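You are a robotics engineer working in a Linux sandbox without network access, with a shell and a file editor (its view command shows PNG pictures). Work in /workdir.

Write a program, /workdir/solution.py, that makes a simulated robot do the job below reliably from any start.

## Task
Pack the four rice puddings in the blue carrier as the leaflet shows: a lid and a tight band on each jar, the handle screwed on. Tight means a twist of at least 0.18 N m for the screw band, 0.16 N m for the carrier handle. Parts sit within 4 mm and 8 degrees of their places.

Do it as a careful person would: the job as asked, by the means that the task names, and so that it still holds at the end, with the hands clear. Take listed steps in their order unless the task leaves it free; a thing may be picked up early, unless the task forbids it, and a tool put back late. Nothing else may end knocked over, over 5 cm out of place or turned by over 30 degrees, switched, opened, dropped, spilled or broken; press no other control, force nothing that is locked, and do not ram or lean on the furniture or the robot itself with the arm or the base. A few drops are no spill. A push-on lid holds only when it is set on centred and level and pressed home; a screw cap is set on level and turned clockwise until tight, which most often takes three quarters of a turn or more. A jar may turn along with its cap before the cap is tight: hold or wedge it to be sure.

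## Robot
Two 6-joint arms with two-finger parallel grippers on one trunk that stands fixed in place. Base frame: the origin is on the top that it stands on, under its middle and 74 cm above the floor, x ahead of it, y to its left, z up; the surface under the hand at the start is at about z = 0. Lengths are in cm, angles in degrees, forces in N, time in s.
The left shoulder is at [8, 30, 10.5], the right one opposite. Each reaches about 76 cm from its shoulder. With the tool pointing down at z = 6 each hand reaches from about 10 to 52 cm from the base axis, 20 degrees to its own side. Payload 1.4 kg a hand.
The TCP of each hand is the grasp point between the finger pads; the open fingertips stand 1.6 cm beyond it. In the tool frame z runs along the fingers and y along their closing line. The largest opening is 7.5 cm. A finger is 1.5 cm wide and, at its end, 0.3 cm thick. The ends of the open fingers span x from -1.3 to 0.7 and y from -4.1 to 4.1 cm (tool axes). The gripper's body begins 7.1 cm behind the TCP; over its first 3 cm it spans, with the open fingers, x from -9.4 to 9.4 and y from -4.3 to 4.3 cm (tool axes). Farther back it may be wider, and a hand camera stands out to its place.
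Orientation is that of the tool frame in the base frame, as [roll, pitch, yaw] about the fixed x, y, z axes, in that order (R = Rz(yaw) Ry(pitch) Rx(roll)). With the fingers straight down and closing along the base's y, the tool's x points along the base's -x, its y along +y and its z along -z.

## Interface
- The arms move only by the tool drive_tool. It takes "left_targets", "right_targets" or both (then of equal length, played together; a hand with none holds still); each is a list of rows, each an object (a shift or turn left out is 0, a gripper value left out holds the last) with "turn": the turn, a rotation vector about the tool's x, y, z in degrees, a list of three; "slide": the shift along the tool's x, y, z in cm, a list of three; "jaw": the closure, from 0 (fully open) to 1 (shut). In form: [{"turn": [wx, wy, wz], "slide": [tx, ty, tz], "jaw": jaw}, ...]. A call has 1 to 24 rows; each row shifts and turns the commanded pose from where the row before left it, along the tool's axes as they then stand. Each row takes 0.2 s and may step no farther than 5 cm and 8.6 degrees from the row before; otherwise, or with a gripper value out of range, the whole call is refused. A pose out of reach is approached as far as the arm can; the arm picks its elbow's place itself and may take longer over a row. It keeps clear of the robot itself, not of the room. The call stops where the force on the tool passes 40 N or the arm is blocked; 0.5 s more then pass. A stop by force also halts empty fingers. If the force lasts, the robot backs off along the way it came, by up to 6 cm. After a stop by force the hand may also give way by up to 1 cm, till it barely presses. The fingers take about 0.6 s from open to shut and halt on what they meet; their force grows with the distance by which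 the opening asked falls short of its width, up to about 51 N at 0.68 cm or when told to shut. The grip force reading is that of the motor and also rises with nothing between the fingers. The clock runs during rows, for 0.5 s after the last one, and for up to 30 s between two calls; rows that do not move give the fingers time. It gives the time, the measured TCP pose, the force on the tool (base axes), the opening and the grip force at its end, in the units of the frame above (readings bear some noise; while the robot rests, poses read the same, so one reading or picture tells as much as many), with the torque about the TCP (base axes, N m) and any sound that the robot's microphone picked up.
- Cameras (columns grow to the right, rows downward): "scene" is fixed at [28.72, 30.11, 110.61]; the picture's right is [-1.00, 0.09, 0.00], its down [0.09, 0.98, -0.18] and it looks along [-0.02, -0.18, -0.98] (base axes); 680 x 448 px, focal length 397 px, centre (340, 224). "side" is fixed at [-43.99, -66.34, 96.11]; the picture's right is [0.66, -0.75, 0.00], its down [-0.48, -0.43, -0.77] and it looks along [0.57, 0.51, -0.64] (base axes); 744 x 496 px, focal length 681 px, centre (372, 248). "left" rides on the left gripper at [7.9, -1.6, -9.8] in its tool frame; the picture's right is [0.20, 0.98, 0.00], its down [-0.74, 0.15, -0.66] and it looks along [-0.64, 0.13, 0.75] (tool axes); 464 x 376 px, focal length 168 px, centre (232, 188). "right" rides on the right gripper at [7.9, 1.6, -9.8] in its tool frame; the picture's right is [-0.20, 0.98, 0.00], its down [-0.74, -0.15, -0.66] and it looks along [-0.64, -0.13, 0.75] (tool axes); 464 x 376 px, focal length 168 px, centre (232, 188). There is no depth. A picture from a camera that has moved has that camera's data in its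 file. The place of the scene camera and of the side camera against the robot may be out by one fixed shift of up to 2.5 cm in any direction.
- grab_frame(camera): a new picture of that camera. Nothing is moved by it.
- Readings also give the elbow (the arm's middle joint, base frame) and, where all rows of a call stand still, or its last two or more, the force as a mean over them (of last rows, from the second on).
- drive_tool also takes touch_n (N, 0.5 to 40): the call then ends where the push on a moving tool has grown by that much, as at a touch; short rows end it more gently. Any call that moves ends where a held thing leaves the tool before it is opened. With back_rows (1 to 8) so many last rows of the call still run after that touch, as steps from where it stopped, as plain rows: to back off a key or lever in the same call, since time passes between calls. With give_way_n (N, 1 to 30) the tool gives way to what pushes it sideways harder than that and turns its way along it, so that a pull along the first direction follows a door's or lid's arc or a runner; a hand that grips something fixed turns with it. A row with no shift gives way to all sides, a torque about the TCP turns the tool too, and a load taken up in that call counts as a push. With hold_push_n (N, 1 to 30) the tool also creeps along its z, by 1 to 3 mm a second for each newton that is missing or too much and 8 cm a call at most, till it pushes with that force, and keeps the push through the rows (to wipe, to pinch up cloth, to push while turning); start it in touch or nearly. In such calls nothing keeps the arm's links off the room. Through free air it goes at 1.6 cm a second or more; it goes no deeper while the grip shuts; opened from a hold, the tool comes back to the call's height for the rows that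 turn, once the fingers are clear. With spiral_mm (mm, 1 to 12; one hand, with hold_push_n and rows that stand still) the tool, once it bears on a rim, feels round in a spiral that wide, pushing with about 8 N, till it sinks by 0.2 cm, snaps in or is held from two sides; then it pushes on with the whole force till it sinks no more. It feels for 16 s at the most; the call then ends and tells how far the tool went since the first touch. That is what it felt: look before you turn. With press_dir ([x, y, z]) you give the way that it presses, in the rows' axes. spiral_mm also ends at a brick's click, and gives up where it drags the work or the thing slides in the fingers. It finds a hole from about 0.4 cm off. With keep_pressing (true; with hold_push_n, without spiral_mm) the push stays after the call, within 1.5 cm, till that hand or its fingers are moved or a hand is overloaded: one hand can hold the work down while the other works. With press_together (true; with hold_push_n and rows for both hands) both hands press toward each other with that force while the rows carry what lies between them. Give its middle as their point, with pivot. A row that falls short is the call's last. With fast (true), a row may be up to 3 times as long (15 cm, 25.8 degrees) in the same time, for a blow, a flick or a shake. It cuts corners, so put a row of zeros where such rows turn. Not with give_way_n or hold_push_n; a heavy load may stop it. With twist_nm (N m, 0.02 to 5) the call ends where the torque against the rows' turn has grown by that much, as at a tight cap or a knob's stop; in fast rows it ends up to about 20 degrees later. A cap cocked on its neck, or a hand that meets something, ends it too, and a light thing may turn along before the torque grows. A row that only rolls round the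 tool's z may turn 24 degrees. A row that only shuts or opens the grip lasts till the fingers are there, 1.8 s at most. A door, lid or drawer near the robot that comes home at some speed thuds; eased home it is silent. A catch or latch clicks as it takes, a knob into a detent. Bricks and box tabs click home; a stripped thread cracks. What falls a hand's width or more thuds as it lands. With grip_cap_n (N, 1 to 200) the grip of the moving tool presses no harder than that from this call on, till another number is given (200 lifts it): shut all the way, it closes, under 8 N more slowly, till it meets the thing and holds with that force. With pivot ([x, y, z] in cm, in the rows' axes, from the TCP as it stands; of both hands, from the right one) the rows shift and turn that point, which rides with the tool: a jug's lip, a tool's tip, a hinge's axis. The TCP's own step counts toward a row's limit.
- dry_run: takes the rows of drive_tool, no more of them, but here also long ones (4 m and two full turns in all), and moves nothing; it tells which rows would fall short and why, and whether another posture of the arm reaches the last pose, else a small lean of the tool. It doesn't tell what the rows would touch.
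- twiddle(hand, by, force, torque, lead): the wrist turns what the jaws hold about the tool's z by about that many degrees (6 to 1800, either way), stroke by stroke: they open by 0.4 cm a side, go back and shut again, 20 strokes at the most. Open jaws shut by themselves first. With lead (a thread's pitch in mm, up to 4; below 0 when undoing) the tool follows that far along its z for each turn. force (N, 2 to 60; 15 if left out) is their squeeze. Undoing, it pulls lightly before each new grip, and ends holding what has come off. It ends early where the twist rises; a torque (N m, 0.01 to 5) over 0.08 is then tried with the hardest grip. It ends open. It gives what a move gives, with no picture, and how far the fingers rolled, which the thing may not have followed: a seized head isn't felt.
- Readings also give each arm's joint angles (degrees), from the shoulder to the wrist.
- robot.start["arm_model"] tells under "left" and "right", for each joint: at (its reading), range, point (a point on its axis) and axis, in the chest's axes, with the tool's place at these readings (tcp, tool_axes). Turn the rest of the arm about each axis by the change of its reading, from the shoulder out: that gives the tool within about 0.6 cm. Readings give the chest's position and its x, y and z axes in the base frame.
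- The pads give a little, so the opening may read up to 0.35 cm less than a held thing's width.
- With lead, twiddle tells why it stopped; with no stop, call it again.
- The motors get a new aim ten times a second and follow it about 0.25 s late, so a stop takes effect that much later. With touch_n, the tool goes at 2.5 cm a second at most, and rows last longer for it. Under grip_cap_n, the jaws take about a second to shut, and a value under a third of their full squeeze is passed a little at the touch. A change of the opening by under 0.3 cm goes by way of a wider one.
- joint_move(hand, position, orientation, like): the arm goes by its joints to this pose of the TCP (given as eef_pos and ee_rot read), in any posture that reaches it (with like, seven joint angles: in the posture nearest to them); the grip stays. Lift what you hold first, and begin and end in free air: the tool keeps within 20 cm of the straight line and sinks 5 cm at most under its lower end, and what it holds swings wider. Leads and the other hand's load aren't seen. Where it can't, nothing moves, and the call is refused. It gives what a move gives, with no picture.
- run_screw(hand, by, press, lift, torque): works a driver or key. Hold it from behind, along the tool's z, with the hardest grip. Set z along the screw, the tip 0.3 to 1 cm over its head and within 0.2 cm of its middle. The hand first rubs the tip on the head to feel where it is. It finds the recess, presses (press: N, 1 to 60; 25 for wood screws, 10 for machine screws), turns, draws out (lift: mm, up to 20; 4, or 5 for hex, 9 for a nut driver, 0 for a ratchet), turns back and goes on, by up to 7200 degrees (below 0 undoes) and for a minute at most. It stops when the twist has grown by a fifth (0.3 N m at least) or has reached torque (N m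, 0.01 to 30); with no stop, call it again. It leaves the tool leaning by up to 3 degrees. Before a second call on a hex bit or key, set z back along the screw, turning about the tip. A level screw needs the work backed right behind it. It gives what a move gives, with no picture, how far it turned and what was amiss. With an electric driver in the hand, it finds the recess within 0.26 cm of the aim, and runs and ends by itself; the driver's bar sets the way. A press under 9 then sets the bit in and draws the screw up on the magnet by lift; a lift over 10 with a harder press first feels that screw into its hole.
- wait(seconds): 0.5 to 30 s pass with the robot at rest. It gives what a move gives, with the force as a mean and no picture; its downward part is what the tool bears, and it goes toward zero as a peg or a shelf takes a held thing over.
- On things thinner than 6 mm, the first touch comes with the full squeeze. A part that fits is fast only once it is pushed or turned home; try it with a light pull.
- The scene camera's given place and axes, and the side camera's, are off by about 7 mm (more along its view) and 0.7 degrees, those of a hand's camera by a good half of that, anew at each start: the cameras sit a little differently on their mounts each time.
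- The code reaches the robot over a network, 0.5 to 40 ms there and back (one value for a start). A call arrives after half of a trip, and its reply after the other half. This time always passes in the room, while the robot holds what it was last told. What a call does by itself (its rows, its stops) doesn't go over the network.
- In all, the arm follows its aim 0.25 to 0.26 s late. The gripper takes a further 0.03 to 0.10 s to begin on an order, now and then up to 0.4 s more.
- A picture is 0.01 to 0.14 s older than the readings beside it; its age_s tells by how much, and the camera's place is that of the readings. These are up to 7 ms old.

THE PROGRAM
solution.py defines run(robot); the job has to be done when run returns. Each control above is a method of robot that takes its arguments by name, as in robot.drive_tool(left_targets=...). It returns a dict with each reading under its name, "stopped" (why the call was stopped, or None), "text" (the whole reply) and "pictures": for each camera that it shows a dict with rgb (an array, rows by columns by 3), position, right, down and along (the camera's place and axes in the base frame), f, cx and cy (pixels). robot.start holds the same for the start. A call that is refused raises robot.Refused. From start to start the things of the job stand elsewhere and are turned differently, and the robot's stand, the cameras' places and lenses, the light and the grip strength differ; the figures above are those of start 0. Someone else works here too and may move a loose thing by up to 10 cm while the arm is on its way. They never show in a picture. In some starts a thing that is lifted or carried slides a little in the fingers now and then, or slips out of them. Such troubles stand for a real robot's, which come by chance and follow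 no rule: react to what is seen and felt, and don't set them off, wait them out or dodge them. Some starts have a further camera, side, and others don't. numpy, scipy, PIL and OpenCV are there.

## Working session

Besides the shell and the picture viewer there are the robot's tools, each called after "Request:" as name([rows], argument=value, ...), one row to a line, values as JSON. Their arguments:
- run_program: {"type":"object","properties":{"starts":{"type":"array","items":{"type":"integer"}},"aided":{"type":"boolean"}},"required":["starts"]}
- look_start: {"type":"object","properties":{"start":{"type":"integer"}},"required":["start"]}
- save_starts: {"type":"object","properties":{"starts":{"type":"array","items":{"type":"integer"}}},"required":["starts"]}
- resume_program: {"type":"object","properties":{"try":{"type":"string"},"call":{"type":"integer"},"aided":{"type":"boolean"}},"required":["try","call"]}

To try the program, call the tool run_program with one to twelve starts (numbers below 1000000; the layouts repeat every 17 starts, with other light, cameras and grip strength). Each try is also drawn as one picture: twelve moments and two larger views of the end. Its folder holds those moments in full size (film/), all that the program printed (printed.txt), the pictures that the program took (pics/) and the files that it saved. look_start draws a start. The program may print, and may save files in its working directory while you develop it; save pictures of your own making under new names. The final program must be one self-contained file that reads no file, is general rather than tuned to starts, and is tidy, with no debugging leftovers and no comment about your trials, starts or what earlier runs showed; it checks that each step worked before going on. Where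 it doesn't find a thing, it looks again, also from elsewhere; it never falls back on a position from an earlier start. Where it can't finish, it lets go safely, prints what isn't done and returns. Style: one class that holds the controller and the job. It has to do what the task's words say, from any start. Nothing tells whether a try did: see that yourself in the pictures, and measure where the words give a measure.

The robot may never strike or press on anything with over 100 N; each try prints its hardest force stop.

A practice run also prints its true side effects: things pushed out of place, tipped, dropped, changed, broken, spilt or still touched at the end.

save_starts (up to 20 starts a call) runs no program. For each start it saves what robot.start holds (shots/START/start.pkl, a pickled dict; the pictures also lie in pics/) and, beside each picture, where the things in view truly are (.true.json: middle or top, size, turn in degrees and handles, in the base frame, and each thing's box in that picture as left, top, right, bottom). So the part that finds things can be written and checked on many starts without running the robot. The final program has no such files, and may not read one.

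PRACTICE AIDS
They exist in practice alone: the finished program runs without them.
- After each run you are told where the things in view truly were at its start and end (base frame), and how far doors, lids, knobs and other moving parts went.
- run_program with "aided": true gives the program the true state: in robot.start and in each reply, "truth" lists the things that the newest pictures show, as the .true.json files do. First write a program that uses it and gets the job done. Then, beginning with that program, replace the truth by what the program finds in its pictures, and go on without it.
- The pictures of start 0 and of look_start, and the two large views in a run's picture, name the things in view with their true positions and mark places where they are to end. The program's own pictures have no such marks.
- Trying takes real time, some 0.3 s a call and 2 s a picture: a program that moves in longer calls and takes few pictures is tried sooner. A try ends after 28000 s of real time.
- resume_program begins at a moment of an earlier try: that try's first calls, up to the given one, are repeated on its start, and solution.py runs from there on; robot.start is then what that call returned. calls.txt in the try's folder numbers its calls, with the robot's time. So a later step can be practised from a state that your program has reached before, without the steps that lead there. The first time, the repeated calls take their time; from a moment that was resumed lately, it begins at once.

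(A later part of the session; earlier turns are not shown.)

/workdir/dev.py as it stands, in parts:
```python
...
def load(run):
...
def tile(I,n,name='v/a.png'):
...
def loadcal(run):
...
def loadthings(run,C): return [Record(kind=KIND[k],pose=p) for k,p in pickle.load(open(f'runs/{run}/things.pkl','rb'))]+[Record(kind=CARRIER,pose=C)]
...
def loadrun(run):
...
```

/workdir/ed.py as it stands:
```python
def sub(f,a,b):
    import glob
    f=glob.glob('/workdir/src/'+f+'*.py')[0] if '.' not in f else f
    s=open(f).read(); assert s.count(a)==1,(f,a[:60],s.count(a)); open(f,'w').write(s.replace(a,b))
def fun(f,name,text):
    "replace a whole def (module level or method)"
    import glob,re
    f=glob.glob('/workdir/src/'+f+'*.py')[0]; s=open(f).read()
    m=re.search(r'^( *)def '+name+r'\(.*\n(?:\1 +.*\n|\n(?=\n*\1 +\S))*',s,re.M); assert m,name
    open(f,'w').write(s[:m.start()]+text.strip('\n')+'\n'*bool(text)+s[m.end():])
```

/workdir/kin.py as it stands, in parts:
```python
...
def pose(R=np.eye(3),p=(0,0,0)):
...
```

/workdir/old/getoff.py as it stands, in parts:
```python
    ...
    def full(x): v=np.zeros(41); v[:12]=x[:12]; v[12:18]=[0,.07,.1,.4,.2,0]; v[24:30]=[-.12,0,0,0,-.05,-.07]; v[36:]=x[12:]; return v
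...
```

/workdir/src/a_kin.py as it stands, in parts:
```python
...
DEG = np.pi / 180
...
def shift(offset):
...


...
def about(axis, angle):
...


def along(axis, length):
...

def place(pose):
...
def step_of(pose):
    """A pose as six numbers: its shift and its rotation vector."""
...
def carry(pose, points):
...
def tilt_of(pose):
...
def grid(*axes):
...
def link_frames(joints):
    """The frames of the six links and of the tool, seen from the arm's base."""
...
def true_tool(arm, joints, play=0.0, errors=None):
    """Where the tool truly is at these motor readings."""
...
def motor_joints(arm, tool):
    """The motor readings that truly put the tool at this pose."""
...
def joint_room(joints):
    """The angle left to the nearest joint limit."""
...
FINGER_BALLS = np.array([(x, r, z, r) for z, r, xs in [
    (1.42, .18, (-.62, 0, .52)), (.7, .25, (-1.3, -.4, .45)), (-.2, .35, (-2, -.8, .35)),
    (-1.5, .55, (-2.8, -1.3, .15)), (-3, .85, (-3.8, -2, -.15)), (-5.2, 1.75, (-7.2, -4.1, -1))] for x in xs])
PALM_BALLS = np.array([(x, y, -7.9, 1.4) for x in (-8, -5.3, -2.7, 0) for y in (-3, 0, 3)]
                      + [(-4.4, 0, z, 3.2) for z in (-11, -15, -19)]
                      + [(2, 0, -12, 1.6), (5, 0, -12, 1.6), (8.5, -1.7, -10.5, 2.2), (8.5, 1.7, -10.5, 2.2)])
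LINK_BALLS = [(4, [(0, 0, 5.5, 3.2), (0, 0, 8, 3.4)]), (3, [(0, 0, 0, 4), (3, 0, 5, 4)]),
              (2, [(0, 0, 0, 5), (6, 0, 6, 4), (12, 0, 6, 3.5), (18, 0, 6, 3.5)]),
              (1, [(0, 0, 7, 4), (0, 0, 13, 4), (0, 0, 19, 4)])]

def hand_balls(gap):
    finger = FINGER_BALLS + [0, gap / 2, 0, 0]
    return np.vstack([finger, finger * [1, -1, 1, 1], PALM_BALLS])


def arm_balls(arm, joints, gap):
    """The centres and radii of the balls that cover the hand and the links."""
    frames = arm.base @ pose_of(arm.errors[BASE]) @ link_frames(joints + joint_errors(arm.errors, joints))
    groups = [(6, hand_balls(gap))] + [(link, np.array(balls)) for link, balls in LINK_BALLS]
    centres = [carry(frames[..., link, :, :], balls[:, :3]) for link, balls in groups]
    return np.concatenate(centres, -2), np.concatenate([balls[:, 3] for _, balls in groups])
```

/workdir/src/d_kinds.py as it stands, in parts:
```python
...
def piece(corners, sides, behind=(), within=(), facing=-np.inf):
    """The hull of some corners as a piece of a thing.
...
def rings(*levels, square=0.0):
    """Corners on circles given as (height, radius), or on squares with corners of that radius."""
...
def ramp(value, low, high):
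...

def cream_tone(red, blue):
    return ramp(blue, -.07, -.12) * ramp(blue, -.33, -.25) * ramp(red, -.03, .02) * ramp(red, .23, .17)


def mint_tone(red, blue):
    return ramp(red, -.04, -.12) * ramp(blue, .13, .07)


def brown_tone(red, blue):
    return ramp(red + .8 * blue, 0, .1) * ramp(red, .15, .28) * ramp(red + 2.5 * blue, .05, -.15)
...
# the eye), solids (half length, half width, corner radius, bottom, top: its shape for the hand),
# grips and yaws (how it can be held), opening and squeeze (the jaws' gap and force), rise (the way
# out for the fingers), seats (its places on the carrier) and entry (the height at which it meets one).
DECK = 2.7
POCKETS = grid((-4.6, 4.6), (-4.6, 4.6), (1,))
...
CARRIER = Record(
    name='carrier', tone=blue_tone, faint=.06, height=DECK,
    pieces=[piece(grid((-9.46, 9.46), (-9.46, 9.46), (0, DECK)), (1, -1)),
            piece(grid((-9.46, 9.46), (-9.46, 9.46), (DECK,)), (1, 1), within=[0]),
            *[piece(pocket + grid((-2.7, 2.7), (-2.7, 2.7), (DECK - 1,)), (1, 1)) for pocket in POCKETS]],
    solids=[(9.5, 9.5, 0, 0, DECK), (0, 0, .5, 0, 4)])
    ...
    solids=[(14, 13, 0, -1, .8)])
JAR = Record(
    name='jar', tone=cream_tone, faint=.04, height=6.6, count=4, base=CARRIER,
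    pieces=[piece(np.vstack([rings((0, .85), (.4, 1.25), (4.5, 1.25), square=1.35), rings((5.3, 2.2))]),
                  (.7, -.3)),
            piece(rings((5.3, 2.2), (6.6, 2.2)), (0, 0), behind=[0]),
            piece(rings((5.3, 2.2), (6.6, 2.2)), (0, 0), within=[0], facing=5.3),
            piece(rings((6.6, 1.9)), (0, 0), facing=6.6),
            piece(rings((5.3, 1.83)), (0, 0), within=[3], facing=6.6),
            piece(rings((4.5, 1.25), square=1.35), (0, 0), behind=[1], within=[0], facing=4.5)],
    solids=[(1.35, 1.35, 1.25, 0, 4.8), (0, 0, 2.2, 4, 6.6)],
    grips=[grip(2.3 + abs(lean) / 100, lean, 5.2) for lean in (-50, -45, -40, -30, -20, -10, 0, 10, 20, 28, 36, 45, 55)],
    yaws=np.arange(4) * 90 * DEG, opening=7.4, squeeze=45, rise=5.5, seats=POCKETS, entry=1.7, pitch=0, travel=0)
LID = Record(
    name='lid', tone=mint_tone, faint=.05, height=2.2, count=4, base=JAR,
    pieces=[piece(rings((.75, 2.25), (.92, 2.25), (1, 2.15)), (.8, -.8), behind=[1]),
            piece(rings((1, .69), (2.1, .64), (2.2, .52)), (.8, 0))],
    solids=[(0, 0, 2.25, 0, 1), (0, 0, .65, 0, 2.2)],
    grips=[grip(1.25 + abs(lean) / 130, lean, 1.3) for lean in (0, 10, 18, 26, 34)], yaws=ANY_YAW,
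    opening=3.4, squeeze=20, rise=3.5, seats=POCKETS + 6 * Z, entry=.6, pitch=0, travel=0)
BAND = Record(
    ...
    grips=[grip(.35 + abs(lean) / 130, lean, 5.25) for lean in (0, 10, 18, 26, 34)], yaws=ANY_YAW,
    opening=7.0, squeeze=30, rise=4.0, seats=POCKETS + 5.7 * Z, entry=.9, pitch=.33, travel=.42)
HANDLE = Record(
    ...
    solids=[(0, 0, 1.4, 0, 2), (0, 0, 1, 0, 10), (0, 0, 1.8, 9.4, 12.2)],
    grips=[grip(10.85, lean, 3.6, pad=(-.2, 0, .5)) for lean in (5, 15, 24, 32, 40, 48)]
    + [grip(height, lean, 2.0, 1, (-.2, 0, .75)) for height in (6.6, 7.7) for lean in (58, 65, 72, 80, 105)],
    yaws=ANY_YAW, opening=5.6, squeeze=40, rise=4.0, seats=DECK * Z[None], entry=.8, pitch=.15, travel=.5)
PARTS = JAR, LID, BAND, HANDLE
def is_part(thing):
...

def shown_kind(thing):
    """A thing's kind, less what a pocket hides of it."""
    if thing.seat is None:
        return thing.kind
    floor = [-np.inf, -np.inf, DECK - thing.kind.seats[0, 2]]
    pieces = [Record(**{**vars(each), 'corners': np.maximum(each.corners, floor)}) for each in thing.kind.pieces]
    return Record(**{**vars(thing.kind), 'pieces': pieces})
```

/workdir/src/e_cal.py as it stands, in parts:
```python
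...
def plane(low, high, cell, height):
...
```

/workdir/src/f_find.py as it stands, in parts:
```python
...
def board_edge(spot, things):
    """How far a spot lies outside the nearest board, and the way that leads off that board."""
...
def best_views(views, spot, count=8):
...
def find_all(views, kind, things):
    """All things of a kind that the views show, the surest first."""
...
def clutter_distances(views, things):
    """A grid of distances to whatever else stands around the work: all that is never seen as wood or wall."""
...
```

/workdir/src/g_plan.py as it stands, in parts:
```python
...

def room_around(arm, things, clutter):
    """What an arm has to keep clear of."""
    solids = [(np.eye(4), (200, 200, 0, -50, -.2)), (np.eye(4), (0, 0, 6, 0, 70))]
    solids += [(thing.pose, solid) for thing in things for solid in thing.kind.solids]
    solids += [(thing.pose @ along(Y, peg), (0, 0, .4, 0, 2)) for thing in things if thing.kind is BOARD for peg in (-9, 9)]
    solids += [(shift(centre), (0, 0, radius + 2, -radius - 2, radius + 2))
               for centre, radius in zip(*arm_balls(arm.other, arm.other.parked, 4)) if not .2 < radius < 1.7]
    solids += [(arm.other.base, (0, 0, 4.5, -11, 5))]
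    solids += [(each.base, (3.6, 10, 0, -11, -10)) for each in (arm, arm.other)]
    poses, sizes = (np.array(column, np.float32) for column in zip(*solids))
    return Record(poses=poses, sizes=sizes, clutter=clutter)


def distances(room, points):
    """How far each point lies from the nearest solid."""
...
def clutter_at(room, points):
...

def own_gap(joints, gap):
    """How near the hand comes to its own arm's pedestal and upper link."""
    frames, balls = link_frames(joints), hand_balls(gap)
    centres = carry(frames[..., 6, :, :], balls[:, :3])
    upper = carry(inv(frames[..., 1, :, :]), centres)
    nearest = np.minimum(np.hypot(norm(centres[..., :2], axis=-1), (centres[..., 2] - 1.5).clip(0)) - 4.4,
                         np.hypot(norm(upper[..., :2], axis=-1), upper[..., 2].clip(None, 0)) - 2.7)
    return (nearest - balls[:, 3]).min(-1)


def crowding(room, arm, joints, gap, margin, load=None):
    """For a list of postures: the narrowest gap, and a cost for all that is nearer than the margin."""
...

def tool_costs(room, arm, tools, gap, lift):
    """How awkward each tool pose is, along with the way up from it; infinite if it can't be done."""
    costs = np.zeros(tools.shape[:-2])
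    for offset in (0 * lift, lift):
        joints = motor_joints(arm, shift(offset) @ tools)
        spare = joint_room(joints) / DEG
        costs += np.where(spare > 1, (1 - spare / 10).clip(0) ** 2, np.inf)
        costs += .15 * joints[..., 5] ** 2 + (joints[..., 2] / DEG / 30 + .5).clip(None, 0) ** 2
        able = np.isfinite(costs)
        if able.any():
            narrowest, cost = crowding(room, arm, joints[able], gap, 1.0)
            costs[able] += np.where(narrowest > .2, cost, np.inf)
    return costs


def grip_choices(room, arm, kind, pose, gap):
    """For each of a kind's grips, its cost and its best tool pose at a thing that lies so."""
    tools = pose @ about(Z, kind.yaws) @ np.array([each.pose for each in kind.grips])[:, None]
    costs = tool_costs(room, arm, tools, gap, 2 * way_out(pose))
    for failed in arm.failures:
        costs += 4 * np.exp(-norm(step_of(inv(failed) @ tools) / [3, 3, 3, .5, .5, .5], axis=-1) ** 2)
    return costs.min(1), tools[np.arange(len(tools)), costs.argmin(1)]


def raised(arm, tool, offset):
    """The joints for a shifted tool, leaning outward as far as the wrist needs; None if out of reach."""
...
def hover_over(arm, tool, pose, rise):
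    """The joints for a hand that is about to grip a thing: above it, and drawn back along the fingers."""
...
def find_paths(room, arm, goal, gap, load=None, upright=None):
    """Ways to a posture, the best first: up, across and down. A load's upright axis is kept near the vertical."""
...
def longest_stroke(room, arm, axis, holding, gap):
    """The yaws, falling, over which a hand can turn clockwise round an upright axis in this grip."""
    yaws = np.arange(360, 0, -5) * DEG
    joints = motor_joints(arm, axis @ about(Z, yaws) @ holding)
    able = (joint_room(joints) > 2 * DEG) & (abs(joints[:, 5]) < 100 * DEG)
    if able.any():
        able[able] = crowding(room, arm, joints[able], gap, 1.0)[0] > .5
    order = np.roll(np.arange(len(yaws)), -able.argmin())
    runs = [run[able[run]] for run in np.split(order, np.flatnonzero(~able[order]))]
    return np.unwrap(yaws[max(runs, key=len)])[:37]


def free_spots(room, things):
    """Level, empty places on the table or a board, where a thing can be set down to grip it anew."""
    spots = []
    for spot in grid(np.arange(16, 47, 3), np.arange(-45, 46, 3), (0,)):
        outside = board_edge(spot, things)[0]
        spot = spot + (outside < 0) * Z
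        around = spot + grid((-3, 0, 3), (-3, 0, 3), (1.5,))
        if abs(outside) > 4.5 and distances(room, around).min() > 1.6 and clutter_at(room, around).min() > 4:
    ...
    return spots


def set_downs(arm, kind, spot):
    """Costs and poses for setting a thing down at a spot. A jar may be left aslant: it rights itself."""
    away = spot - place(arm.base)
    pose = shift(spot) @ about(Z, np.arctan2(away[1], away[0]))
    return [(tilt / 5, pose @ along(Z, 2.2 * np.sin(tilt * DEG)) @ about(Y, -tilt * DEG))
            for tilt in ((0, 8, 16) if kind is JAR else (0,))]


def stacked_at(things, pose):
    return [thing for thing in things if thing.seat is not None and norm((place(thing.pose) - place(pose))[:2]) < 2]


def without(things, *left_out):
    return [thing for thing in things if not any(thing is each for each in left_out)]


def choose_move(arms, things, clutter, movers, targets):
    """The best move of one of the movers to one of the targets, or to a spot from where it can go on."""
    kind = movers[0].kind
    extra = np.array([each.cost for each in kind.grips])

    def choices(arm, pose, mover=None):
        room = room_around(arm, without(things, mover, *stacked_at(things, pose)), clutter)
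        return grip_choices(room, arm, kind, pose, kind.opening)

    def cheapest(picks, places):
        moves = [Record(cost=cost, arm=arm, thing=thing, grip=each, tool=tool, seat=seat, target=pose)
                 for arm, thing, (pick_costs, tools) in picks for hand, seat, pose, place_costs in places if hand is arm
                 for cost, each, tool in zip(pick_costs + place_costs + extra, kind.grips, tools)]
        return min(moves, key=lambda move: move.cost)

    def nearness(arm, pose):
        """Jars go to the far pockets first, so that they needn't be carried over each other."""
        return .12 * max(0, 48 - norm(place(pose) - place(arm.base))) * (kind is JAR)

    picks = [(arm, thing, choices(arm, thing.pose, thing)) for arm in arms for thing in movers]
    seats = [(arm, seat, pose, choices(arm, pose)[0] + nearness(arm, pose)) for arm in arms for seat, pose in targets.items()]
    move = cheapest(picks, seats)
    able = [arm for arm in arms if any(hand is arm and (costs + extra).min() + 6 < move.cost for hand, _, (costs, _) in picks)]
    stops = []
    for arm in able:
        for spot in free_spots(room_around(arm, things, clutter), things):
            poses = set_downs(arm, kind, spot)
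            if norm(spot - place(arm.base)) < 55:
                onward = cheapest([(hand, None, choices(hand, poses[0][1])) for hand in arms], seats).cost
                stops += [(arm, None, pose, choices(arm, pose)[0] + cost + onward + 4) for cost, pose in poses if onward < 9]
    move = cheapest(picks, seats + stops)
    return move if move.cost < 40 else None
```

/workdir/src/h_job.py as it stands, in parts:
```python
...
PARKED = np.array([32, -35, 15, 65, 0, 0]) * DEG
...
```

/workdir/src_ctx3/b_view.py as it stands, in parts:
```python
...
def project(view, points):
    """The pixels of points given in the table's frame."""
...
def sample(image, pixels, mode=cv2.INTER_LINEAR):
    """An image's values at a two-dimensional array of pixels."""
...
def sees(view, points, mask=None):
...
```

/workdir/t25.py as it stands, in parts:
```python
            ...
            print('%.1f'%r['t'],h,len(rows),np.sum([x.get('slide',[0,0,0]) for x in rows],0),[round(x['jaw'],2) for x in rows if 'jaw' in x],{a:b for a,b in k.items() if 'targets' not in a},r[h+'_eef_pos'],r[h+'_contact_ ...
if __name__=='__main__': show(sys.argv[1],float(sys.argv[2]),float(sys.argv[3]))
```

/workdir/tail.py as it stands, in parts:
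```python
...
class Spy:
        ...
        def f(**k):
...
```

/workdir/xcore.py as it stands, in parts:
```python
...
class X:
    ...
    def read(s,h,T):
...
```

```bash
cd /workdir && cat > e1.py <<'E'
from ed import *
s=open('src/d_kinds.py').read()
a=s.index("JAR = Record("); b=s.index("LID = Record(")
s=s[:a]+'''JAR = Record(
    name='jar', tone=jar_tone, faint=.04, height=6.6, count=4, base=CARRIER,
    pieces=[piece(np.vstack([rings((0, .9), (.3, 1.2), (5.1, 1.2), square=1.4), rings((5.15, 2.2))]), (.7, -.3)),
            piece(rings((5.15, 2.2), (6.6, 2.2)), (0, 0), behind=[0]),
            piece(rings((5.15, 2.2), (6.6, 2.2)), (0, 0), within=[0], facing=5.3),
            piece(rings((6.6, 1.9)), (0, 0), facing=6.6),
            piece(rings((5.3, 1.78)), (0, 0), within=[3], facing=6.6),
            piece(rings((5.1, 1.2), square=1.4), (0, 0), behind=[1], within=[0], facing=5.1)],
    solids=[(1.4, 1.4, 1.2, 0, 5.1), (0, 0, 2.2, 4, 6.6)],
    grips=[grip(2.3 + abs(lean) / 100, lean, 5.2) for lean in (-50, -45, -40, -30, -20, -10, 0, 10, 20, 28, 36, 45, 55)]
    + [grip(3.4, lean, 5.2, 1, (-.1, 0, .8)) for lean in (-105, -90, -75, -65, -55, 55, 65, 75, 90, 105)]
    + [grip(3.2, lean, 6.3, 3, (-.1, 0, .8), yaw=45) for lean in (-105, -90, -75, -65, -55, 45, 55, 65, 75, 90, 105)],
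    yaws=np.arange(4) * 90 * DEG, opening=7.4, squeeze=45, rise=5.5, seats=POCKETS, entry=1.7, pitch=0, travel=0)
'''+s[b:]
open('src/d_kinds.py','w').write(s)
fun('d_','cream_tone','''
def cream_tone(red, blue):
    return ramp(blue, -.07, -.12) * ramp(blue, -.33, -.25) * ramp(red, -.03, .02) * ramp(red, .23, .17)


def jar_tone(red, blue):
    """Cream as it looks in the shade, too."""
    return ramp(blue, -.05, -.1) * ramp(blue, -.45, -.33) * ramp(red, -.03, .02) * ramp(red, .26, .19)
''')
fun('d_','grip','''
def grip(height, lean, width, cost=0.0, pad=(.25, 0, 1.6), yaw=0):
    """A way to hold a thing: this point of the pads lies on its axis, and the tool leans from that axis."""
    return Record(pose=along(Z, height) @ about(Z, yaw * DEG) @ about(Y, (180 - lean) * DEG) @ shift(np.negative(pad)),
                  lean=lean, width=width, cost=cost + min(((lean - 20) / 20) ** 2, 2))
''')
sub('d_','''    grips=[grip(10.85, lean, 3.6, pad=(-.2, 0, .5)) for lean in (5, 15, 24, 32, 40, 48)]
    + [grip(height, lean, 2.0, 1, (-.2, 0, .75)) for height in (6.6, 7.7) for lean in (58, 65, 72, 80, 105)],''',
'''    grips=[grip(10.85, lean, 3.6, pad=(-.4, 0, .2)) for lean in (5, 15, 24, 32, 40)]
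    + [grip(10.85, lean, 3.6, pad=(-.3, 0, .6)) for lean in (48, 56, 64, 72, 80, 90, 105)],''')
E
python e1.py; cat t5.py; cat t6.py; cat t7.py
```

```text
from dev import *
for run in sys.argv[1:]:
    run=run.replace('runs/',''); A,V,T,C=loadcal(run); t0=time.time(); things=[]; print(run[9:],end=' ')
    for kind,n in((BOARD,2),(HANDLE,1),(JAR,4),(LID,4),(BAND,4)):
        F=find_all(V,kind,things); things+=F[:n]; tr=[t for t in T if t['k']==kind.name]
        d=[min(norm(middle_of(f)-t['c']) for t in tr) for f in F]; g=[f.score for f,e in zip(F,d) if e<.8]; b=[f.score for f,e in zip(F,d) if e>=.8]
        print('|',kind.name,'' if len(g)==n and max(d[:n])<.8 else 'BAD %d %s'%(len(g),np.array(d[:n])),'%.2f/%.2f e%.1f t%.0f'%(min(g+[1]),max(b+[0]),max(d[:n]),max(abs(tilt_of(f.pose)/DEG-min(tr,key=lambda t:norm(middle_of(f)-t['c']))['tilt']) for f in F[:n])),end=' ')
    print('%.0fs'%(time.time()-t0)); pickle.dump([(t.kind.name,t.pose) for t in things],open(f'runs/{run}/things.pkl','wb'))
from dev import *
for run in sys.argv[1:]:
    run=run.replace('runs/',''); A,V,T,C=loadcal(run); th=loadthings(run,C); cl=clutter_distances(V,th); t0=time.time(); print(run[9:],end=' ')
    for t in th: t.seat=None
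    for a,b,s in((A[0],A[1],1),(A[1],A[0],-1)): a.other=b; a.parked=a.joints=PARKED*[s,1,1,1,s,s]; a.failures=[]
    for kind in PARTS:
        print('|',end='')
        for it in range(9):
            tg={i:C@shift(s) for i,s in enumerate(kind.seats) if not any(t.kind is kind and t.seat==i for t in th)}
            if not tg: break
            m=choose_move(A,th,cl,[t for t in th if t.kind is kind and t.seat is None],tg)
            if m is None: print('NONE',end=' '); break
            a=m.arm; a.other.joints=a.other.parked; g=hover_over(a,m.tool,m.thing.pose,kind.rise); p=find_paths(room_around(a,th,cl),a,g,kind.opening); a.joints=g
            room=room_around(a,[t for t in th if t is not m.thing],cl); r2=room_around(a,[t for t in th if t is not m.thing and (t.seat is None or norm(place(t.pose)[:2]-place(m.target)[:2])>2)],cl); tool=grip_choices(r2,a,kind,m.target,kind.opening)[1][[e is m.grip for e in kind.grips].index(True)]
            g=raised(a,tool,(kind.entry+2)*Z); H=inv(m.grip.pose); p2=find_paths(room,a,g,m.grip.width,carry(H,np.vstack([p.corners[::4] for p in kind.pieces])),H[:3,2] if kind is JAR else None); a.joints=raised(a,tool,kind.rise*Z)
            print('%s%d:%.0f%s%s%s'%(a.name[0],m.grip.lean,m.cost,('R%s t%.0f'%(place(m.target)[:2],tilt_of(m.target)/DEG))*(m.seat is None),'!'*(not p),'?'*(not p2))+('s%d'%(5*len(longest_stroke(r2,a,m.target,m.grip.pose,kind.opening))) if kind.pitch else ''),end=' ')
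            m.thing.pose,m.thing.seat=shift(place(m.target)//[.01,.01,1]*[.01,.01,1] if m.seat is None else place(m.target))@about(Z,yaw_of(m.target)),m.seat
    print('%.0fs'%(time.time()-t0))
from dev import *
PARKED=np.array([32,-35,15,65,0,0])*DEG
for run in ('009_start5','009_start8'):
    A,V,T,C=loadcal(run); th=loadthings(run,C); cl=clutter_distances(V,th)
    for a,b,s in((A[0],A[1],1),(A[1],A[0],-1)): a.other=b; a.parked=a.joints=PARKED*[s,1,1,1,s,s]; a.failures=[]
    t=min([t for t in th if t.kind is JAR],key=lambda t:norm(place(t.pose)-[6,30,0])); a=A[1]; print(place(t.pose),t.pose[:3,2])
    room=room_around(a,[x for x in th if x.kind is not JAR],cl)
    for lean in (36,45,55,62):
      for y in range(4):
        tool=t.pose@about(Z,y*90*DEG)@grip(2.7,lean,5.2).pose
        q=motor_joints(a,tool); q2=motor_joints(a,shift(3*t.pose[:3,2])@tool)
        if joint_room(q)>-9*DEG:
            c,r=arm_balls(a,q,7.4); d=distances(room,c[:-3])-r[:-3]
            print(lean,y,(q/DEG).round(),(q2/DEG).round(),crowding(room,a,np.array([q,q2]),7.4,1)[0],d.argmin(),d.min().round(1),c[d.argmin()])
    for a in A:
      room=room_around(a,[x for x in th if x.kind is not JAR],cl)
      for lean in (-40,-30,-20,-10,0,10,20,30,40,50,60,70):
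        tools=t.pose@about(Z,ANY_YAW)@grip(5.7,lean,4.4).pose; q=motor_joints(a,tools); q2=motor_joints(a,shift(2*t.pose[:3,2])@tools)
        n=np.minimum(crowding(room,a,q,5.6,1)[0],crowding(room,a,q2,5.6,1)[0])-100*(np.minimum(joint_room(q),joint_room(q2))<0); i=n.argmax()
        if n[i]>-50: print(a.name,'neck',lean,(q[i]/DEG).round(),n[i].round(1))
```

```bash
cd /workdir && cat > t26.py <<'E'
from dev import *
A,V=loadrun('013_start5'); T=[v for v in V if v.by=='<listcomp>' or v.by=='tour']; print(len(T),set(v.by for v in V)); W=T[-22:]
P=plane((-15,-80),(75,80),.2,1.5); n=sum(sees(v,P)*(norm(P-place(v.eye),axis=-1)<45) for v in W)
best=np.array([np.where(sees(v,P),norm(P-place(v.eye),axis=-1),1e3) for v in W]).argmin(0)
im=sum((best==i)[...,None]*sample(v.image,project(v,P)) for i,v in enumerate(W)).astype(np.uint8)
c=cv2.applyColorMap((n.clip(0,8)*31).astype(np.uint8),cv2.COLORMAP_JET)[...,::-1].copy()
for I in (im,c):
    I[25::50]=0; I[:,::50]=0
tile([im[::-1,::-1],c[::-1,::-1]],2)
E
python t26.py
```

```text
132 {'pick', 'tour', 'circle_carrier', 'screw', 'bring', 'put'}
```

View /workdir/v/a.png

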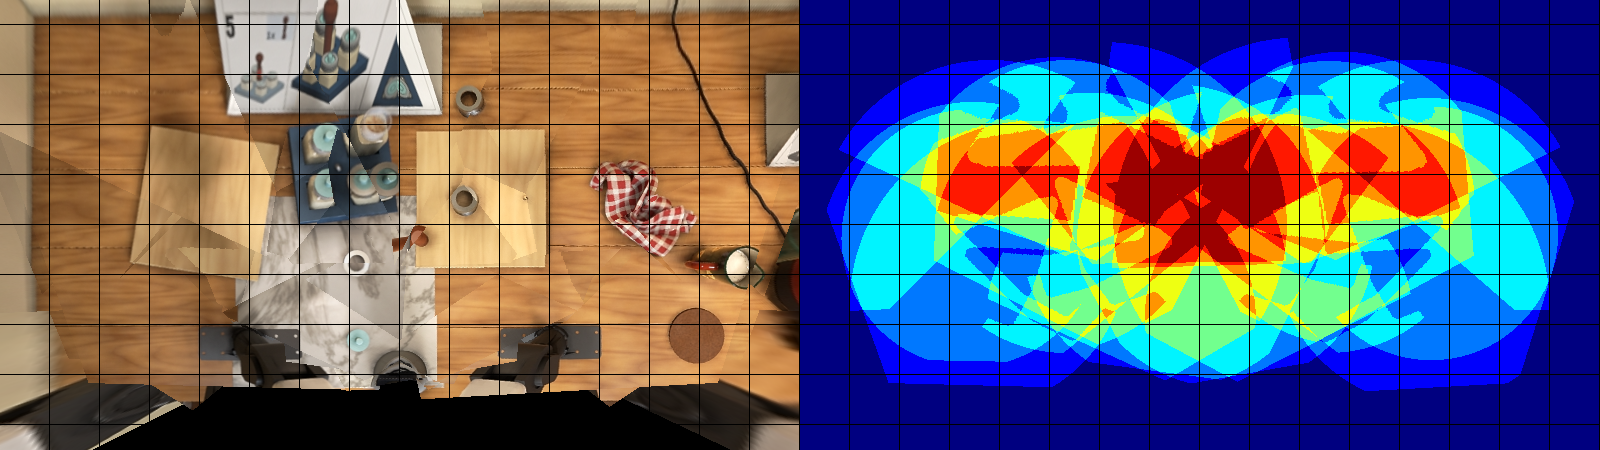

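```bash
cd /workdir && grep -E "STOCK|SETBACK" runs/013_start5/log.txt | cut -c1-230; cat > t26.py <<'E'
from dev import *
A,V=loadrun('013_start5'); T=[v for v in V if v.by=='tour']; W=T[-22:]; th=[t for t in W[0].things if t.seat is not None or not is_part(t)]
F=find_all(W,LID,th); print([(place(f.pose).round(1).tolist(),round(f.score,2)) for f in F])
l=[f for f in F if f.pose[0,3]<12][0]; cl=np.load('runs/013_start5/clutter.npy')
for a in A:
    room=room_around(a,th,cl); c,t=grip_choices(room,a,LID,l.pose,3.4); print(a.name,c,(motor_joints(a,t[c.argmin()])/DEG))
E
python t26.py
```

```text
  90 #80 STOCK bo(34,39 t0 0.80) bo(35,-16 t0 0.78) ha(27,-4 t0 0.88) ja(17,29 t14 0.69) ja(36,40 t0 0.66) ja(21,39 t0 0.64) ja(22,47 t0 0.62) li(37,-4 t0 0.87) li(21,-0 t0 0.85) li(15,8 t0 0.83) li(29,-31 t0 0.78) ba(35,-13 t0 0.
 147 #109 SETBACK RuntimeError('the fingers missed the jar')
 182 #145 STOCK bo(35,-16 t0 0.84) bo(34,39 t0 0.79) ha(27,-4 t0 0.85) ja(17,29 t14 0.68) ja(22,47 t0 0.66) ja(21,39 t0 0.62) li(15,8 t0 0.84) li(37,-4 t0 0.81) li(21,-0 t0 0.79) li(29,-31 t0 0.79) ba(16,-12 t0 0.82) ba(35,-13 t0 
 317 #222 SETBACK RuntimeError('the lid is not where it was')
 354 #258 STOCK bo(34,39 t0 0.89) bo(35,-16 t0 0.84) ha(27,-4 t0 0.89) li(37,-4 t0 0.85) li(29,-31 t0 0.84) li(7,8 t0 0.83) li(21,-0 t0 0.82) ba(16,-12 t0 0.83) ba(35,-13 t0 0.81) ba(55,-14 t0 0.75) ba(24,9 t0 0.75) cpu 5 [0, 0]
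 434 #315 SETBACK RuntimeError('no lid is seen within reach')
 471 #351 STOCK bo(34,39 t0 0.87) bo(35,-16 t0 0.86) ha(27,-4 t0 0.88) li(7,8 t0 0.82) ba(16,-12 t0 0.83) ba(35,-13 t0 0.80) ba(55,-14 t0 0.77) ba(24,9 t0 0.74) cpu 5 [0, 0]
 471 #351 SETBACK RuntimeError('no lid is seen within reach')
 510 #384 STOCK bo(34,39 t0 0.88) bo(35,-16 t0 0.88) ha(27,-4 t0 0.85) li(7,8 t0 0.83) ba(35,-13 t0 0.83) ba(16,-12 t0 0.83) ba(55,-14 t0 0.75) ba(24,9 t0 0.74) cpu 5 [0, 0]
 697 #477 SETBACK RuntimeError('the band does not go into its place')
 744 #521 STOCK bo(35,-16 t0 0.89) bo(34,39 t0 0.89) ha(27,-4 t0 0.86) li(7,8 t0 0.83) ba(35,-13 t0 0.83) ba(22,9 t0 0.76) ba(55,-14 t0 0.72) cpu 5 [0, 0]
[([6.7, 8.1, 0.0], np.float64(0.8)), ([57.0, 3.2, 1.1], np.float64(0.32)), ([58.2, -0.7, 0.0], np.float64(0.3)), ([56.3, 28.0, 1.1], np.float64(0.28)), ([62.7, 17.4, -0.0], np.float64(0.22)), ([39.6, -0.2, 0.0], np.float64(0.12)), ([49.2, 15.7, -0.0], np.float64(0.07))]
left [inf inf inf inf inf] [-75.32  -6.17  42.35  53.13  -0.86 -75.71]
right [inf inf inf inf inf] [82.54 26.32  2.99 59.09 -0.31 87.29]
```

```bash
cd /workdir && cat > t26.py <<'E'
from dev import *
import json
I=[]
for cam in ('side','scene'):
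    im=cv2.imread(f'shots/0/pics/'+[f for f in os.listdir('shots/0/pics') if f.endswith(cam+'.png')][0])[...,::-1]; p=pickle.load(open('shots/0/start.pkl','rb'))['pictures'][cam]
    E=np.eye(4); E[:3]=np.transpose([p['right'],p['down'],p['along'],p['position']]); v=Record(eye=E,focal=p['f'],centre=np.array([p['cx'],p['cy']])-.5)
    u=project(v,np.array([[0,0,8.]]))[0]; w=200 if cam=='side' else 100; J=cv2.resize(cv2.getRectSubPix(np.ascontiguousarray(p['rgb']),(w,w),tuple(u)),(500,500),interpolation=cv2.INTER_CUBIC)
    for x in project(v,rings((0,6),(10,6))): cv2.circle(J,tuple(((x-u+w/2)*500/w).astype(int).tolist()),1,(0,255,0),-1)
    I.append(J)
A,V=loadrun('013_start5'); T=[v for v in V if v.by=='tour'][-22:]
for v in best_views(T,np.array([3,0,3.]),2):
    J=cv2.resize(v.image,(617,500))
    for x in project(v,rings((0,6),(5,6),(10,6))): cv2.circle(J,tuple((x*1.33).astype(int).tolist()),1,(0,255,0),-1)
    I.append(J[:,:500] if project(v,np.zeros((1,3)))[0,0]<232 else J[:,-500:])
tile(I,4)
E
python t26.py
```

```text
(no output)
```

View /workdir/v/a.png

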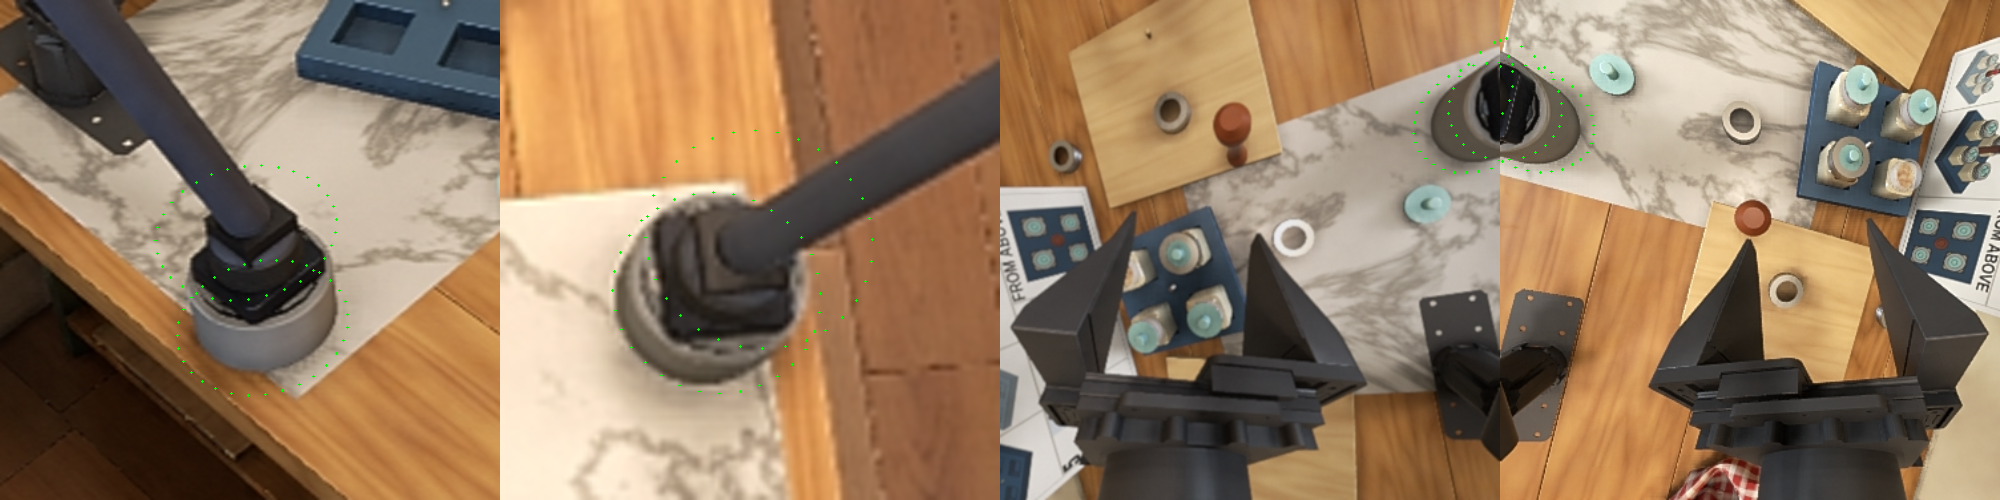

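```bash
cd /workdir && cat > e1.py <<'E'
from ed import *
# ---- kin
sub('a_','''def hand_balls(gap):
    finger = FINGER_BALLS + [0, gap / 2, 0, 0]
    return np.vstack([finger, finger * [1, -1, 1, 1], PALM_BALLS])
''','''def hand_balls(gap):
    sides = np.repeat([.5, -.5, 0], [len(FINGER_BALLS), len(FINGER_BALLS), len(PALM_BALLS)])
    shut = np.vstack([FINGER_BALLS, FINGER_BALLS * [1, -1, 1, 1], PALM_BALLS])
    return shut + np.multiply.outer(gap, np.outer(sides, [0, 1, 0, 0]))
''')
sub('a_','''    centres = [carry(frames[..., link, :, :], balls[:, :3]) for link, balls in groups]
    return np.concatenate(centres, -2), np.concatenate([balls[:, 3] for _, balls in groups])''',
'''    centres = [carry(frames[..., link, :, :], balls[..., :3]) for link, balls in groups]
    return np.concatenate(centres, -2), np.vstack([hand_balls(0)] + [balls for _, balls in LINK_BALLS])[:, 3]''')
# ---- kinds
fun('d_','grip','''
def grip(height, lean, width, cost=0.0, pad=(.25, 0, 1.6), yaw=0):
    """A way to hold a thing: this point of the pads lies on its axis, and the tool leans from that axis."""
    return Record(pose=along(Z, height) @ about(Z, yaw * DEG) @ about(Y, (180 - lean) * DEG) @ shift(np.negative(pad)),
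                  lean=lean, width=width, opening=min(width + (2.2 if height > 1 else 1.75), 7.45),
                  cost=cost + min(((lean - 20) / 20) ** 2, 2))
''')
for o in ('opening=7.4, ','opening=3.4, ','opening=7.0, ','opening=5.6, '): sub('d_',o,'')
sub('d_',"""grips and yaws (how it can be held), opening and squeeze (the jaws' gap and force), rise (the way
# out for the fingers), seats (its places on the carrier) and entry (the height at which it meets one).""",
"""grips and yaws (how it can be held), squeeze (the jaws' force), rise (the way out for the fingers),
# tumbles (its tilts after a fall), base and seats (what it goes on, and where), entry (the height at
# which it meets a seat), and pitch and travel (of its thread).""")
sub('d_',"rise=5.5, seats","rise=5.5, tumbles=(90, 55, 25, 180),\n    seats")
sub('d_',"rise=3.5, seats","rise=3.5, tumbles=(0, 30, 143), seats")
sub('d_',"squeeze=30, rise=4.0, seats","squeeze=30, rise=4.0, tumbles=(0, 30, 90, 180), seats")
sub('d_',"squeeze=40, rise=4.0, seats","squeeze=40, rise=4.0, tumbles=(88, 70, 45, 20), seats")
sub('d_','''def shown_kind(thing):''','''def corners_of(kind):
    return np.vstack([each.corners for each in kind.pieces])


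def shown_kind(thing):''')
# ---- plan
sub('g_','''    solids = [(np.eye(4), (200, 200, 0, -50, -.2)), (np.eye(4), (0, 0, 6, 0, 70))]
''','''    solids = [(np.eye(4), solid) for solid in TABLE_AND_TRUNK]
''')
sub('g_','''def room_around(''','''TABLE_AND_TRUNK = (200, 200, 0, -50, -.2), (0, 0, 5.2, 0, 9), (0, 0, 3.6, 0, 14), (0, 0, 2.3, 0, 90)


def room_around(''')
fun('g_','tool_costs','''
def tool_costs(room, arm, tools, gaps, lift):
    """How awkward each tool pose is, along with the way up from it; infinite if it can't be done."""
    costs = np.where(carry(tools, hand_balls(4)[:, :3])[..., 2].min(-1) > 0, 0, np.inf)
    for offset in (0 * lift, lift):
        able = np.isfinite(costs)
        joints = motor_joints(arm, shift(offset) @ tools[able])
        spare = joint_room(joints) / DEG
        more = np.where(spare > 1, (1 - spare / 10).clip(0) ** 2, np.inf)
        more += .15 * joints[:, 5] ** 2 + (joints[:, 2] / DEG / 25 + .6).clip(None, 0) ** 2
        if (spare > 1).any():
            narrowest, cost = crowding(room, arm, joints[spare > 1], (gaps * able)[able][spare > 1], 1.0)
            more[spare > 1] += np.where(narrowest > .2, cost, np.inf)
        costs[able] += more
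    return costs
''')
fun('g_','grip_choices','''
def grip_choices(room, arm, kind, poses):
    """For each of a kind's grips, its cost and its best tool pose at a thing that lies so."""
    tools = poses[..., None, None, :, :] @ about(Z, kind.yaws) @ np.array([[each.pose] for each in kind.grips])
    costs = tool_costs(room, arm, tools, np.array([[each.opening] for each in kind.grips]), 2 * Z)
    for failed in arm.failures:
        costs += 4 * np.exp(-norm(step_of(inv(failed) @ tools) / [3, 3, 3, .5, .5, .5], axis=-1) ** 2)
    return costs.min(-1), kind.yaws[costs.argmin(-1)]
'''.replace("its best tool pose","its best yaw"))
fun('g_','own_gap','''
def own_gap(joints, gap):
    """How near the hand comes to its own arm's pedestal and upper link."""
    frames, balls = link_frames(joints), hand_balls(gap)
    centres = carry(frames[..., 6, :, :], balls[..., :3])
    upper = carry(inv(frames[..., 1, :, :]), centres)
    nearest = np.minimum(np.hypot(norm(centres[..., :2], axis=-1), (centres[..., 2] - 1.5).clip(0)) - 4.4,
                         np.hypot(norm(upper[..., :2], axis=-1), upper[..., 2].clip(None, 0)) - 2.7)
    return (nearest - balls[..., 3]).min(-1)
''')
sub('g_',"""    able = (joint_room(joints) > 2 * DEG) & (abs(joints[:, 5]) < 100 * DEG)""","""    able = (joint_room(joints) > 2 * DEG) & (abs(joints[:, 5]) < 100 * DEG) & (joints[:, 2] > STRETCHED + 2 * DEG)""")
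sub('g_',"TABLE_AND_TRUNK = ","STRETCHED = -36 * DEG\nTABLE_AND_TRUNK = ")
fun('g_','set_downs','''
def set_downs(arm, kind, spot):
    """Ways to leave a thing at a spot: each is a pose of rest, with the poses of release and their costs.

    A jar that is let go aslant rights itself; it may also be laid down.
    """
    away = spot - place(arm.base)
    level = shift(spot) @ about(Z, np.arctan2(away[1], away[0]))
    if kind is not JAR:
        return [(level, level[None], np.zeros(1))]
    yaws, tilts = np.vstack([(0, 0), grid(kind.yaws, np.array([9, 18, 26]) * DEG)]).T
    aslant = about(Z, yaws) @ along(X, 2.3) @ about(Y, tilts) @ along(X, -2.3)
    lying = level @ along(Z, 2.6) @ about(Z, np.array([-120, -90, 90, 120]) * DEG) @ about(Y, 90 * DEG) @ along(Z, -3)
    return ([(rest, rest @ aslant, 14 * tilts) for rest in (level, level @ about(Z, 45 * DEG))]
            + [(rest, rest[None], np.full(1, 3.0)) for rest in lying])
''')
fun('g_','choose_move','''
def choose_move(arms, things, clutter, movers, targets):
    """The best move of one of the movers to one of the targets, or to a spot from where it can go on."""
    kind = movers[0].kind
    extra = np.array([each.cost for each in kind.grips])

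    def choices(arm, poses, *ignored):
        return grip_choices(room_around(arm, without(things, *ignored), clutter), arm, kind, poses)

    def cheapest(picks, places):
        moves = [Record(cost=costs.min(), arm=arm, thing=thing, grip=kind.grips[costs.argmin()], yaw=yaws[costs.argmin()], goal=goal)
                 for arm, thing, (pick_costs, yaws) in picks for hand, goal, place_costs in places if hand is arm
                 for costs in [pick_costs + place_costs + extra]]
        return min(moves, key=lambda move: move.cost)

    def nearness(arm, pose):
        """Jars go to the far pockets first, so that they needn't be carried over each other."""
        return .12 * max(0, 48 - norm(place(pose) - place(arm.base))) * (kind is JAR)

    picks = [(arm, thing, choices(arm, thing.pose, thing, *stacked_at(things, thing.pose))) for arm in arms for thing in movers]
    seats = [(arm, Record(seat=seat, pose=pose), choices(arm, pose, *stacked_at(things, pose))[0] + nearness(arm, pose))
             for arm in arms for seat, pose in targets.items()]
    move = cheapest(picks, seats)
    for arm in arms:
        easiest = min((costs + extra).min() for hand, _, (costs, _) in picks if hand is arm)
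        for spot in free_spots(room_around(arm, without(things, *movers[len(movers) > 1 and len(movers):]), clutter), things, arm):
            for rest, poses, costs in set_downs(arm, kind, spot) if easiest + 7 < move.cost else ():
                onward = cheapest([(hand, None, choices(hand, rest)) for hand in arms], seats).cost + 4
                if easiest + onward + costs.min() < move.cost:
                    stops = [(arm, Record(seat=None, pose=pose, rest=rest), own + cost + onward)
                             for pose, own, cost in zip(poses, choices(arm, poses)[0], costs)]
                    move = min(move, cheapest(picks, stops), key=lambda move: move.cost)
    return move if move.cost < 45 else None
'''.replace("without(things, *movers[len(movers) > 1 and len(movers):])","things"))
fun('g_','free_spots','''
def free_spots(room, things, arm):
    """Level, empty places in an arm's reach, where a thing can be set down to grip it anew."""
    spots = []
    for spot in grid(np.arange(16, 47, 3), np.arange(-45, 46, 3), (0,)):
        outside = board_edge(spot, things)[0]
        spot = spot + (outside < 0) * Z
        around = spot + grid((-3, 0, 3), (-3, 0, 3), (1.5,))
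        if abs(outside) > 4.5 and 18 < norm(spot - place(arm.base)) < 55 and all(norm(spot - other) > 5.5 for other in spots):
            if distances(room, around).min() > 1.6 and clutter_at(room, around).min() > 4:
                spots.append(spot)
    return spots
''')
E
python e1.py
cat > t6.py <<'E'
from dev import *
def simulate(A,th,cl,C,kinds=PARTS):
    for kind in kinds:
        print('|',end='')
        for it in range(9):
            tg={i:C@shift(s) for i,s in enumerate(kind.seats) if not any(t.kind is kind and t.seat==i for t in th)}
            if not tg: break
            m=choose_move(A,th,cl,[t for t in th if t.kind is kind and t.seat is None],tg)
            if m is None: print('NONE',end=' '); break
            a=m.arm; a.other.joints=a.other.parked; tool=m.thing.pose@about(Z,m.yaw)@m.grip.pose; g=hover_over(a,tool,m.thing.pose,kind.rise); G=m.goal
            if g is None: print('NOHOVER',end=' '); a.failures.append(tool); continue
            p=find_paths(room_around(a,th,cl),a,g,m.grip.opening); a.joints=g
            room=room_around(a,without(th,m.thing),cl); r2=room_around(a,without(th,m.thing,*stacked_at(th,G.pose)),cl); tool=G.pose@about(Z,grip_choices(r2,a,kind,G.pose)[1][[e is m.grip for e in kind.grips].index(True)])@m.grip.pose
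            g=raised(a,tool,(kind.entry+2.8)*Z); H=inv(m.grip.pose); p2=find_paths(room,a,g,m.grip.width,carry(H,corners_of(kind)[::4]),H[:3,2] if kind is JAR else None); a.joints=raised(a,tool,kind.rise*Z)
            print('%s%d:%.0f%s%s%s'%(a.name[0],m.grip.lean,m.cost,('R%s t%.0f'%(place(G.pose)[:2].round(),tilt_of(G.pose)/DEG))*(G.seat is None),'!'*(not p),'?'*(not p2))+('h%.0f'%true_tool(a,np.array(p2[0]))[:,2,3].max() if p2 and kind is JAR else '')+('s%d'%max(5*len(longest_stroke(room_around(b,without(th,m.thing,*stacked_at(th,G.pose)),cl),b,G.pose,e.pose,e.opening)) for b in A for e in kind.grips[1:5]) if kind.pitch else ''),end=' ')
            m.thing.pose,m.thing.seat=G.rest if G.seat is None else G.pose,G.seat
def setup(run):
    A,V,T,C=loadcal(run); th=loadthings(run,C); cl=clutter_distances(V,th)
    for t in th: t.seat=None
    for a,b,s in((A[0],A[1],1),(A[1],A[0],-1)): a.other=b; a.parked=a.joints=PARKED*[s,1,1,1,s,s]; a.failures=[]
    return A,th,cl,C
if __name__=='__main__':
  for run in sys.argv[1:]:
    run=run.replace('runs/',''); S=setup(run); t0=time.time(); print(run[9:],end=' '); simulate(*S); print('%.0fs'%(time.time()-t0))
E
(python t6.py runs/009_start{0,1,2,3,4,5} > o1.txt 2>&1 & python t6.py runs/009_start{6,7,8,9,10,11} > o2.txt 2>&1; wait); cat o1.txt o2.txt
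```

```text
0 |l20:2h16 l20:2h16 l20:3h11 l20:3h16 |l18:0 r18:0 l18:0 r26:0 |r26:0s185 r26:0s185 l26:1s185 l34:1s185 |r80:5s185 8s
1 |l28:1h12 l20:1h14 l36:2h19 l20:4h16 |l18:0 r18:0 l18:0 r34:1 |r26:0s185 r26:1s185 r34:1s135 r34:3s185 |l24:0s160 7s
2 |l20:1h10 l20:1h11 l20:2h11 l20:2h11 |l18:0 r26:0 l26:0 l34:2 |r26:0s185 l26:0s165 r34:2s185 r26:5R[16. -6.] t0s115 l26:0s185 |l32:0s160 9s
3 |r28:0h10 l28:1h11 l20:1h11 l20:2h17 |r18:0 l18:0 r26:0 r34:1 |r18:0s185 r18:0s185 r26:0s185 r34:1s185 |r64:2s160 8s
4 |l20:1h11 l20:2h11 l10:2h11 l20:3h10 |l18:0 r34:1 l34:1 r18:4R[ 16. -18.] t0 l26:0 |l18:0s185 l26:0s185 r34:1s185 l34:1s185 |l24:0s170 9s
5 |l20:1h11 l20:1h12 l20:2h12 l-40:10h10 |l18:0 l18:0 l34:1 r34:2 |l26:0s185 l26:0s185 l34:1s185 r34:2s160 |l24:0s160 8s
6 |l28:0h12 r28:1h11 l20:1h12 l28:2h16 |r18:0 r18:0 r18:0 r34:1 |r18:0s185 r18:0s185 r26:0s185 r26:0s165 |r24:0s165 8s
7 |l20:1h11 l20:2h11 l20:2h16 l20:4h10 |l18:0 r34:1 l34:2 r34:5R[16. 21.] t0 l18:0 |l18:0s185 l26:0s185 l26:0s185 l34:1s185 |l32:1s185 9s
8 |l20:3h16 l20:3h11 l20:3h16 l-45:15R[22. -9.] t9h12 r28:1h15 |r18:0 r26:0 l26:0 l18:0 |r18:0s185 r26:0s185 l18:1s185 r34:1s185 |r80:6s185 11s
9 |l20:1h11 l20:1h13 l20:1h16 l20:3h11 |r18:0 l18:0 r26:0 r26:0 |r18:0s185 r26:0s160 r26:1s185 l34:1s185 |r32:1s150 8s
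10 |r28:0h10 l20:1h13 l20:1h11 l20:2h11 |r18:0 r26:0 r26:0 l34:1 |r18:0s185 r26:0s185 l26:1s170 r34:1s185 |r32:0s165 8s
11 |r20:1h10 l28:1h13 l20:1h10 l10:2h17 |r18:0 l18:0 r26:0 r34:0 |r18:0s185 r18:0s185 r26:0s185 l34:1s185 |r72:9s160 8s
```

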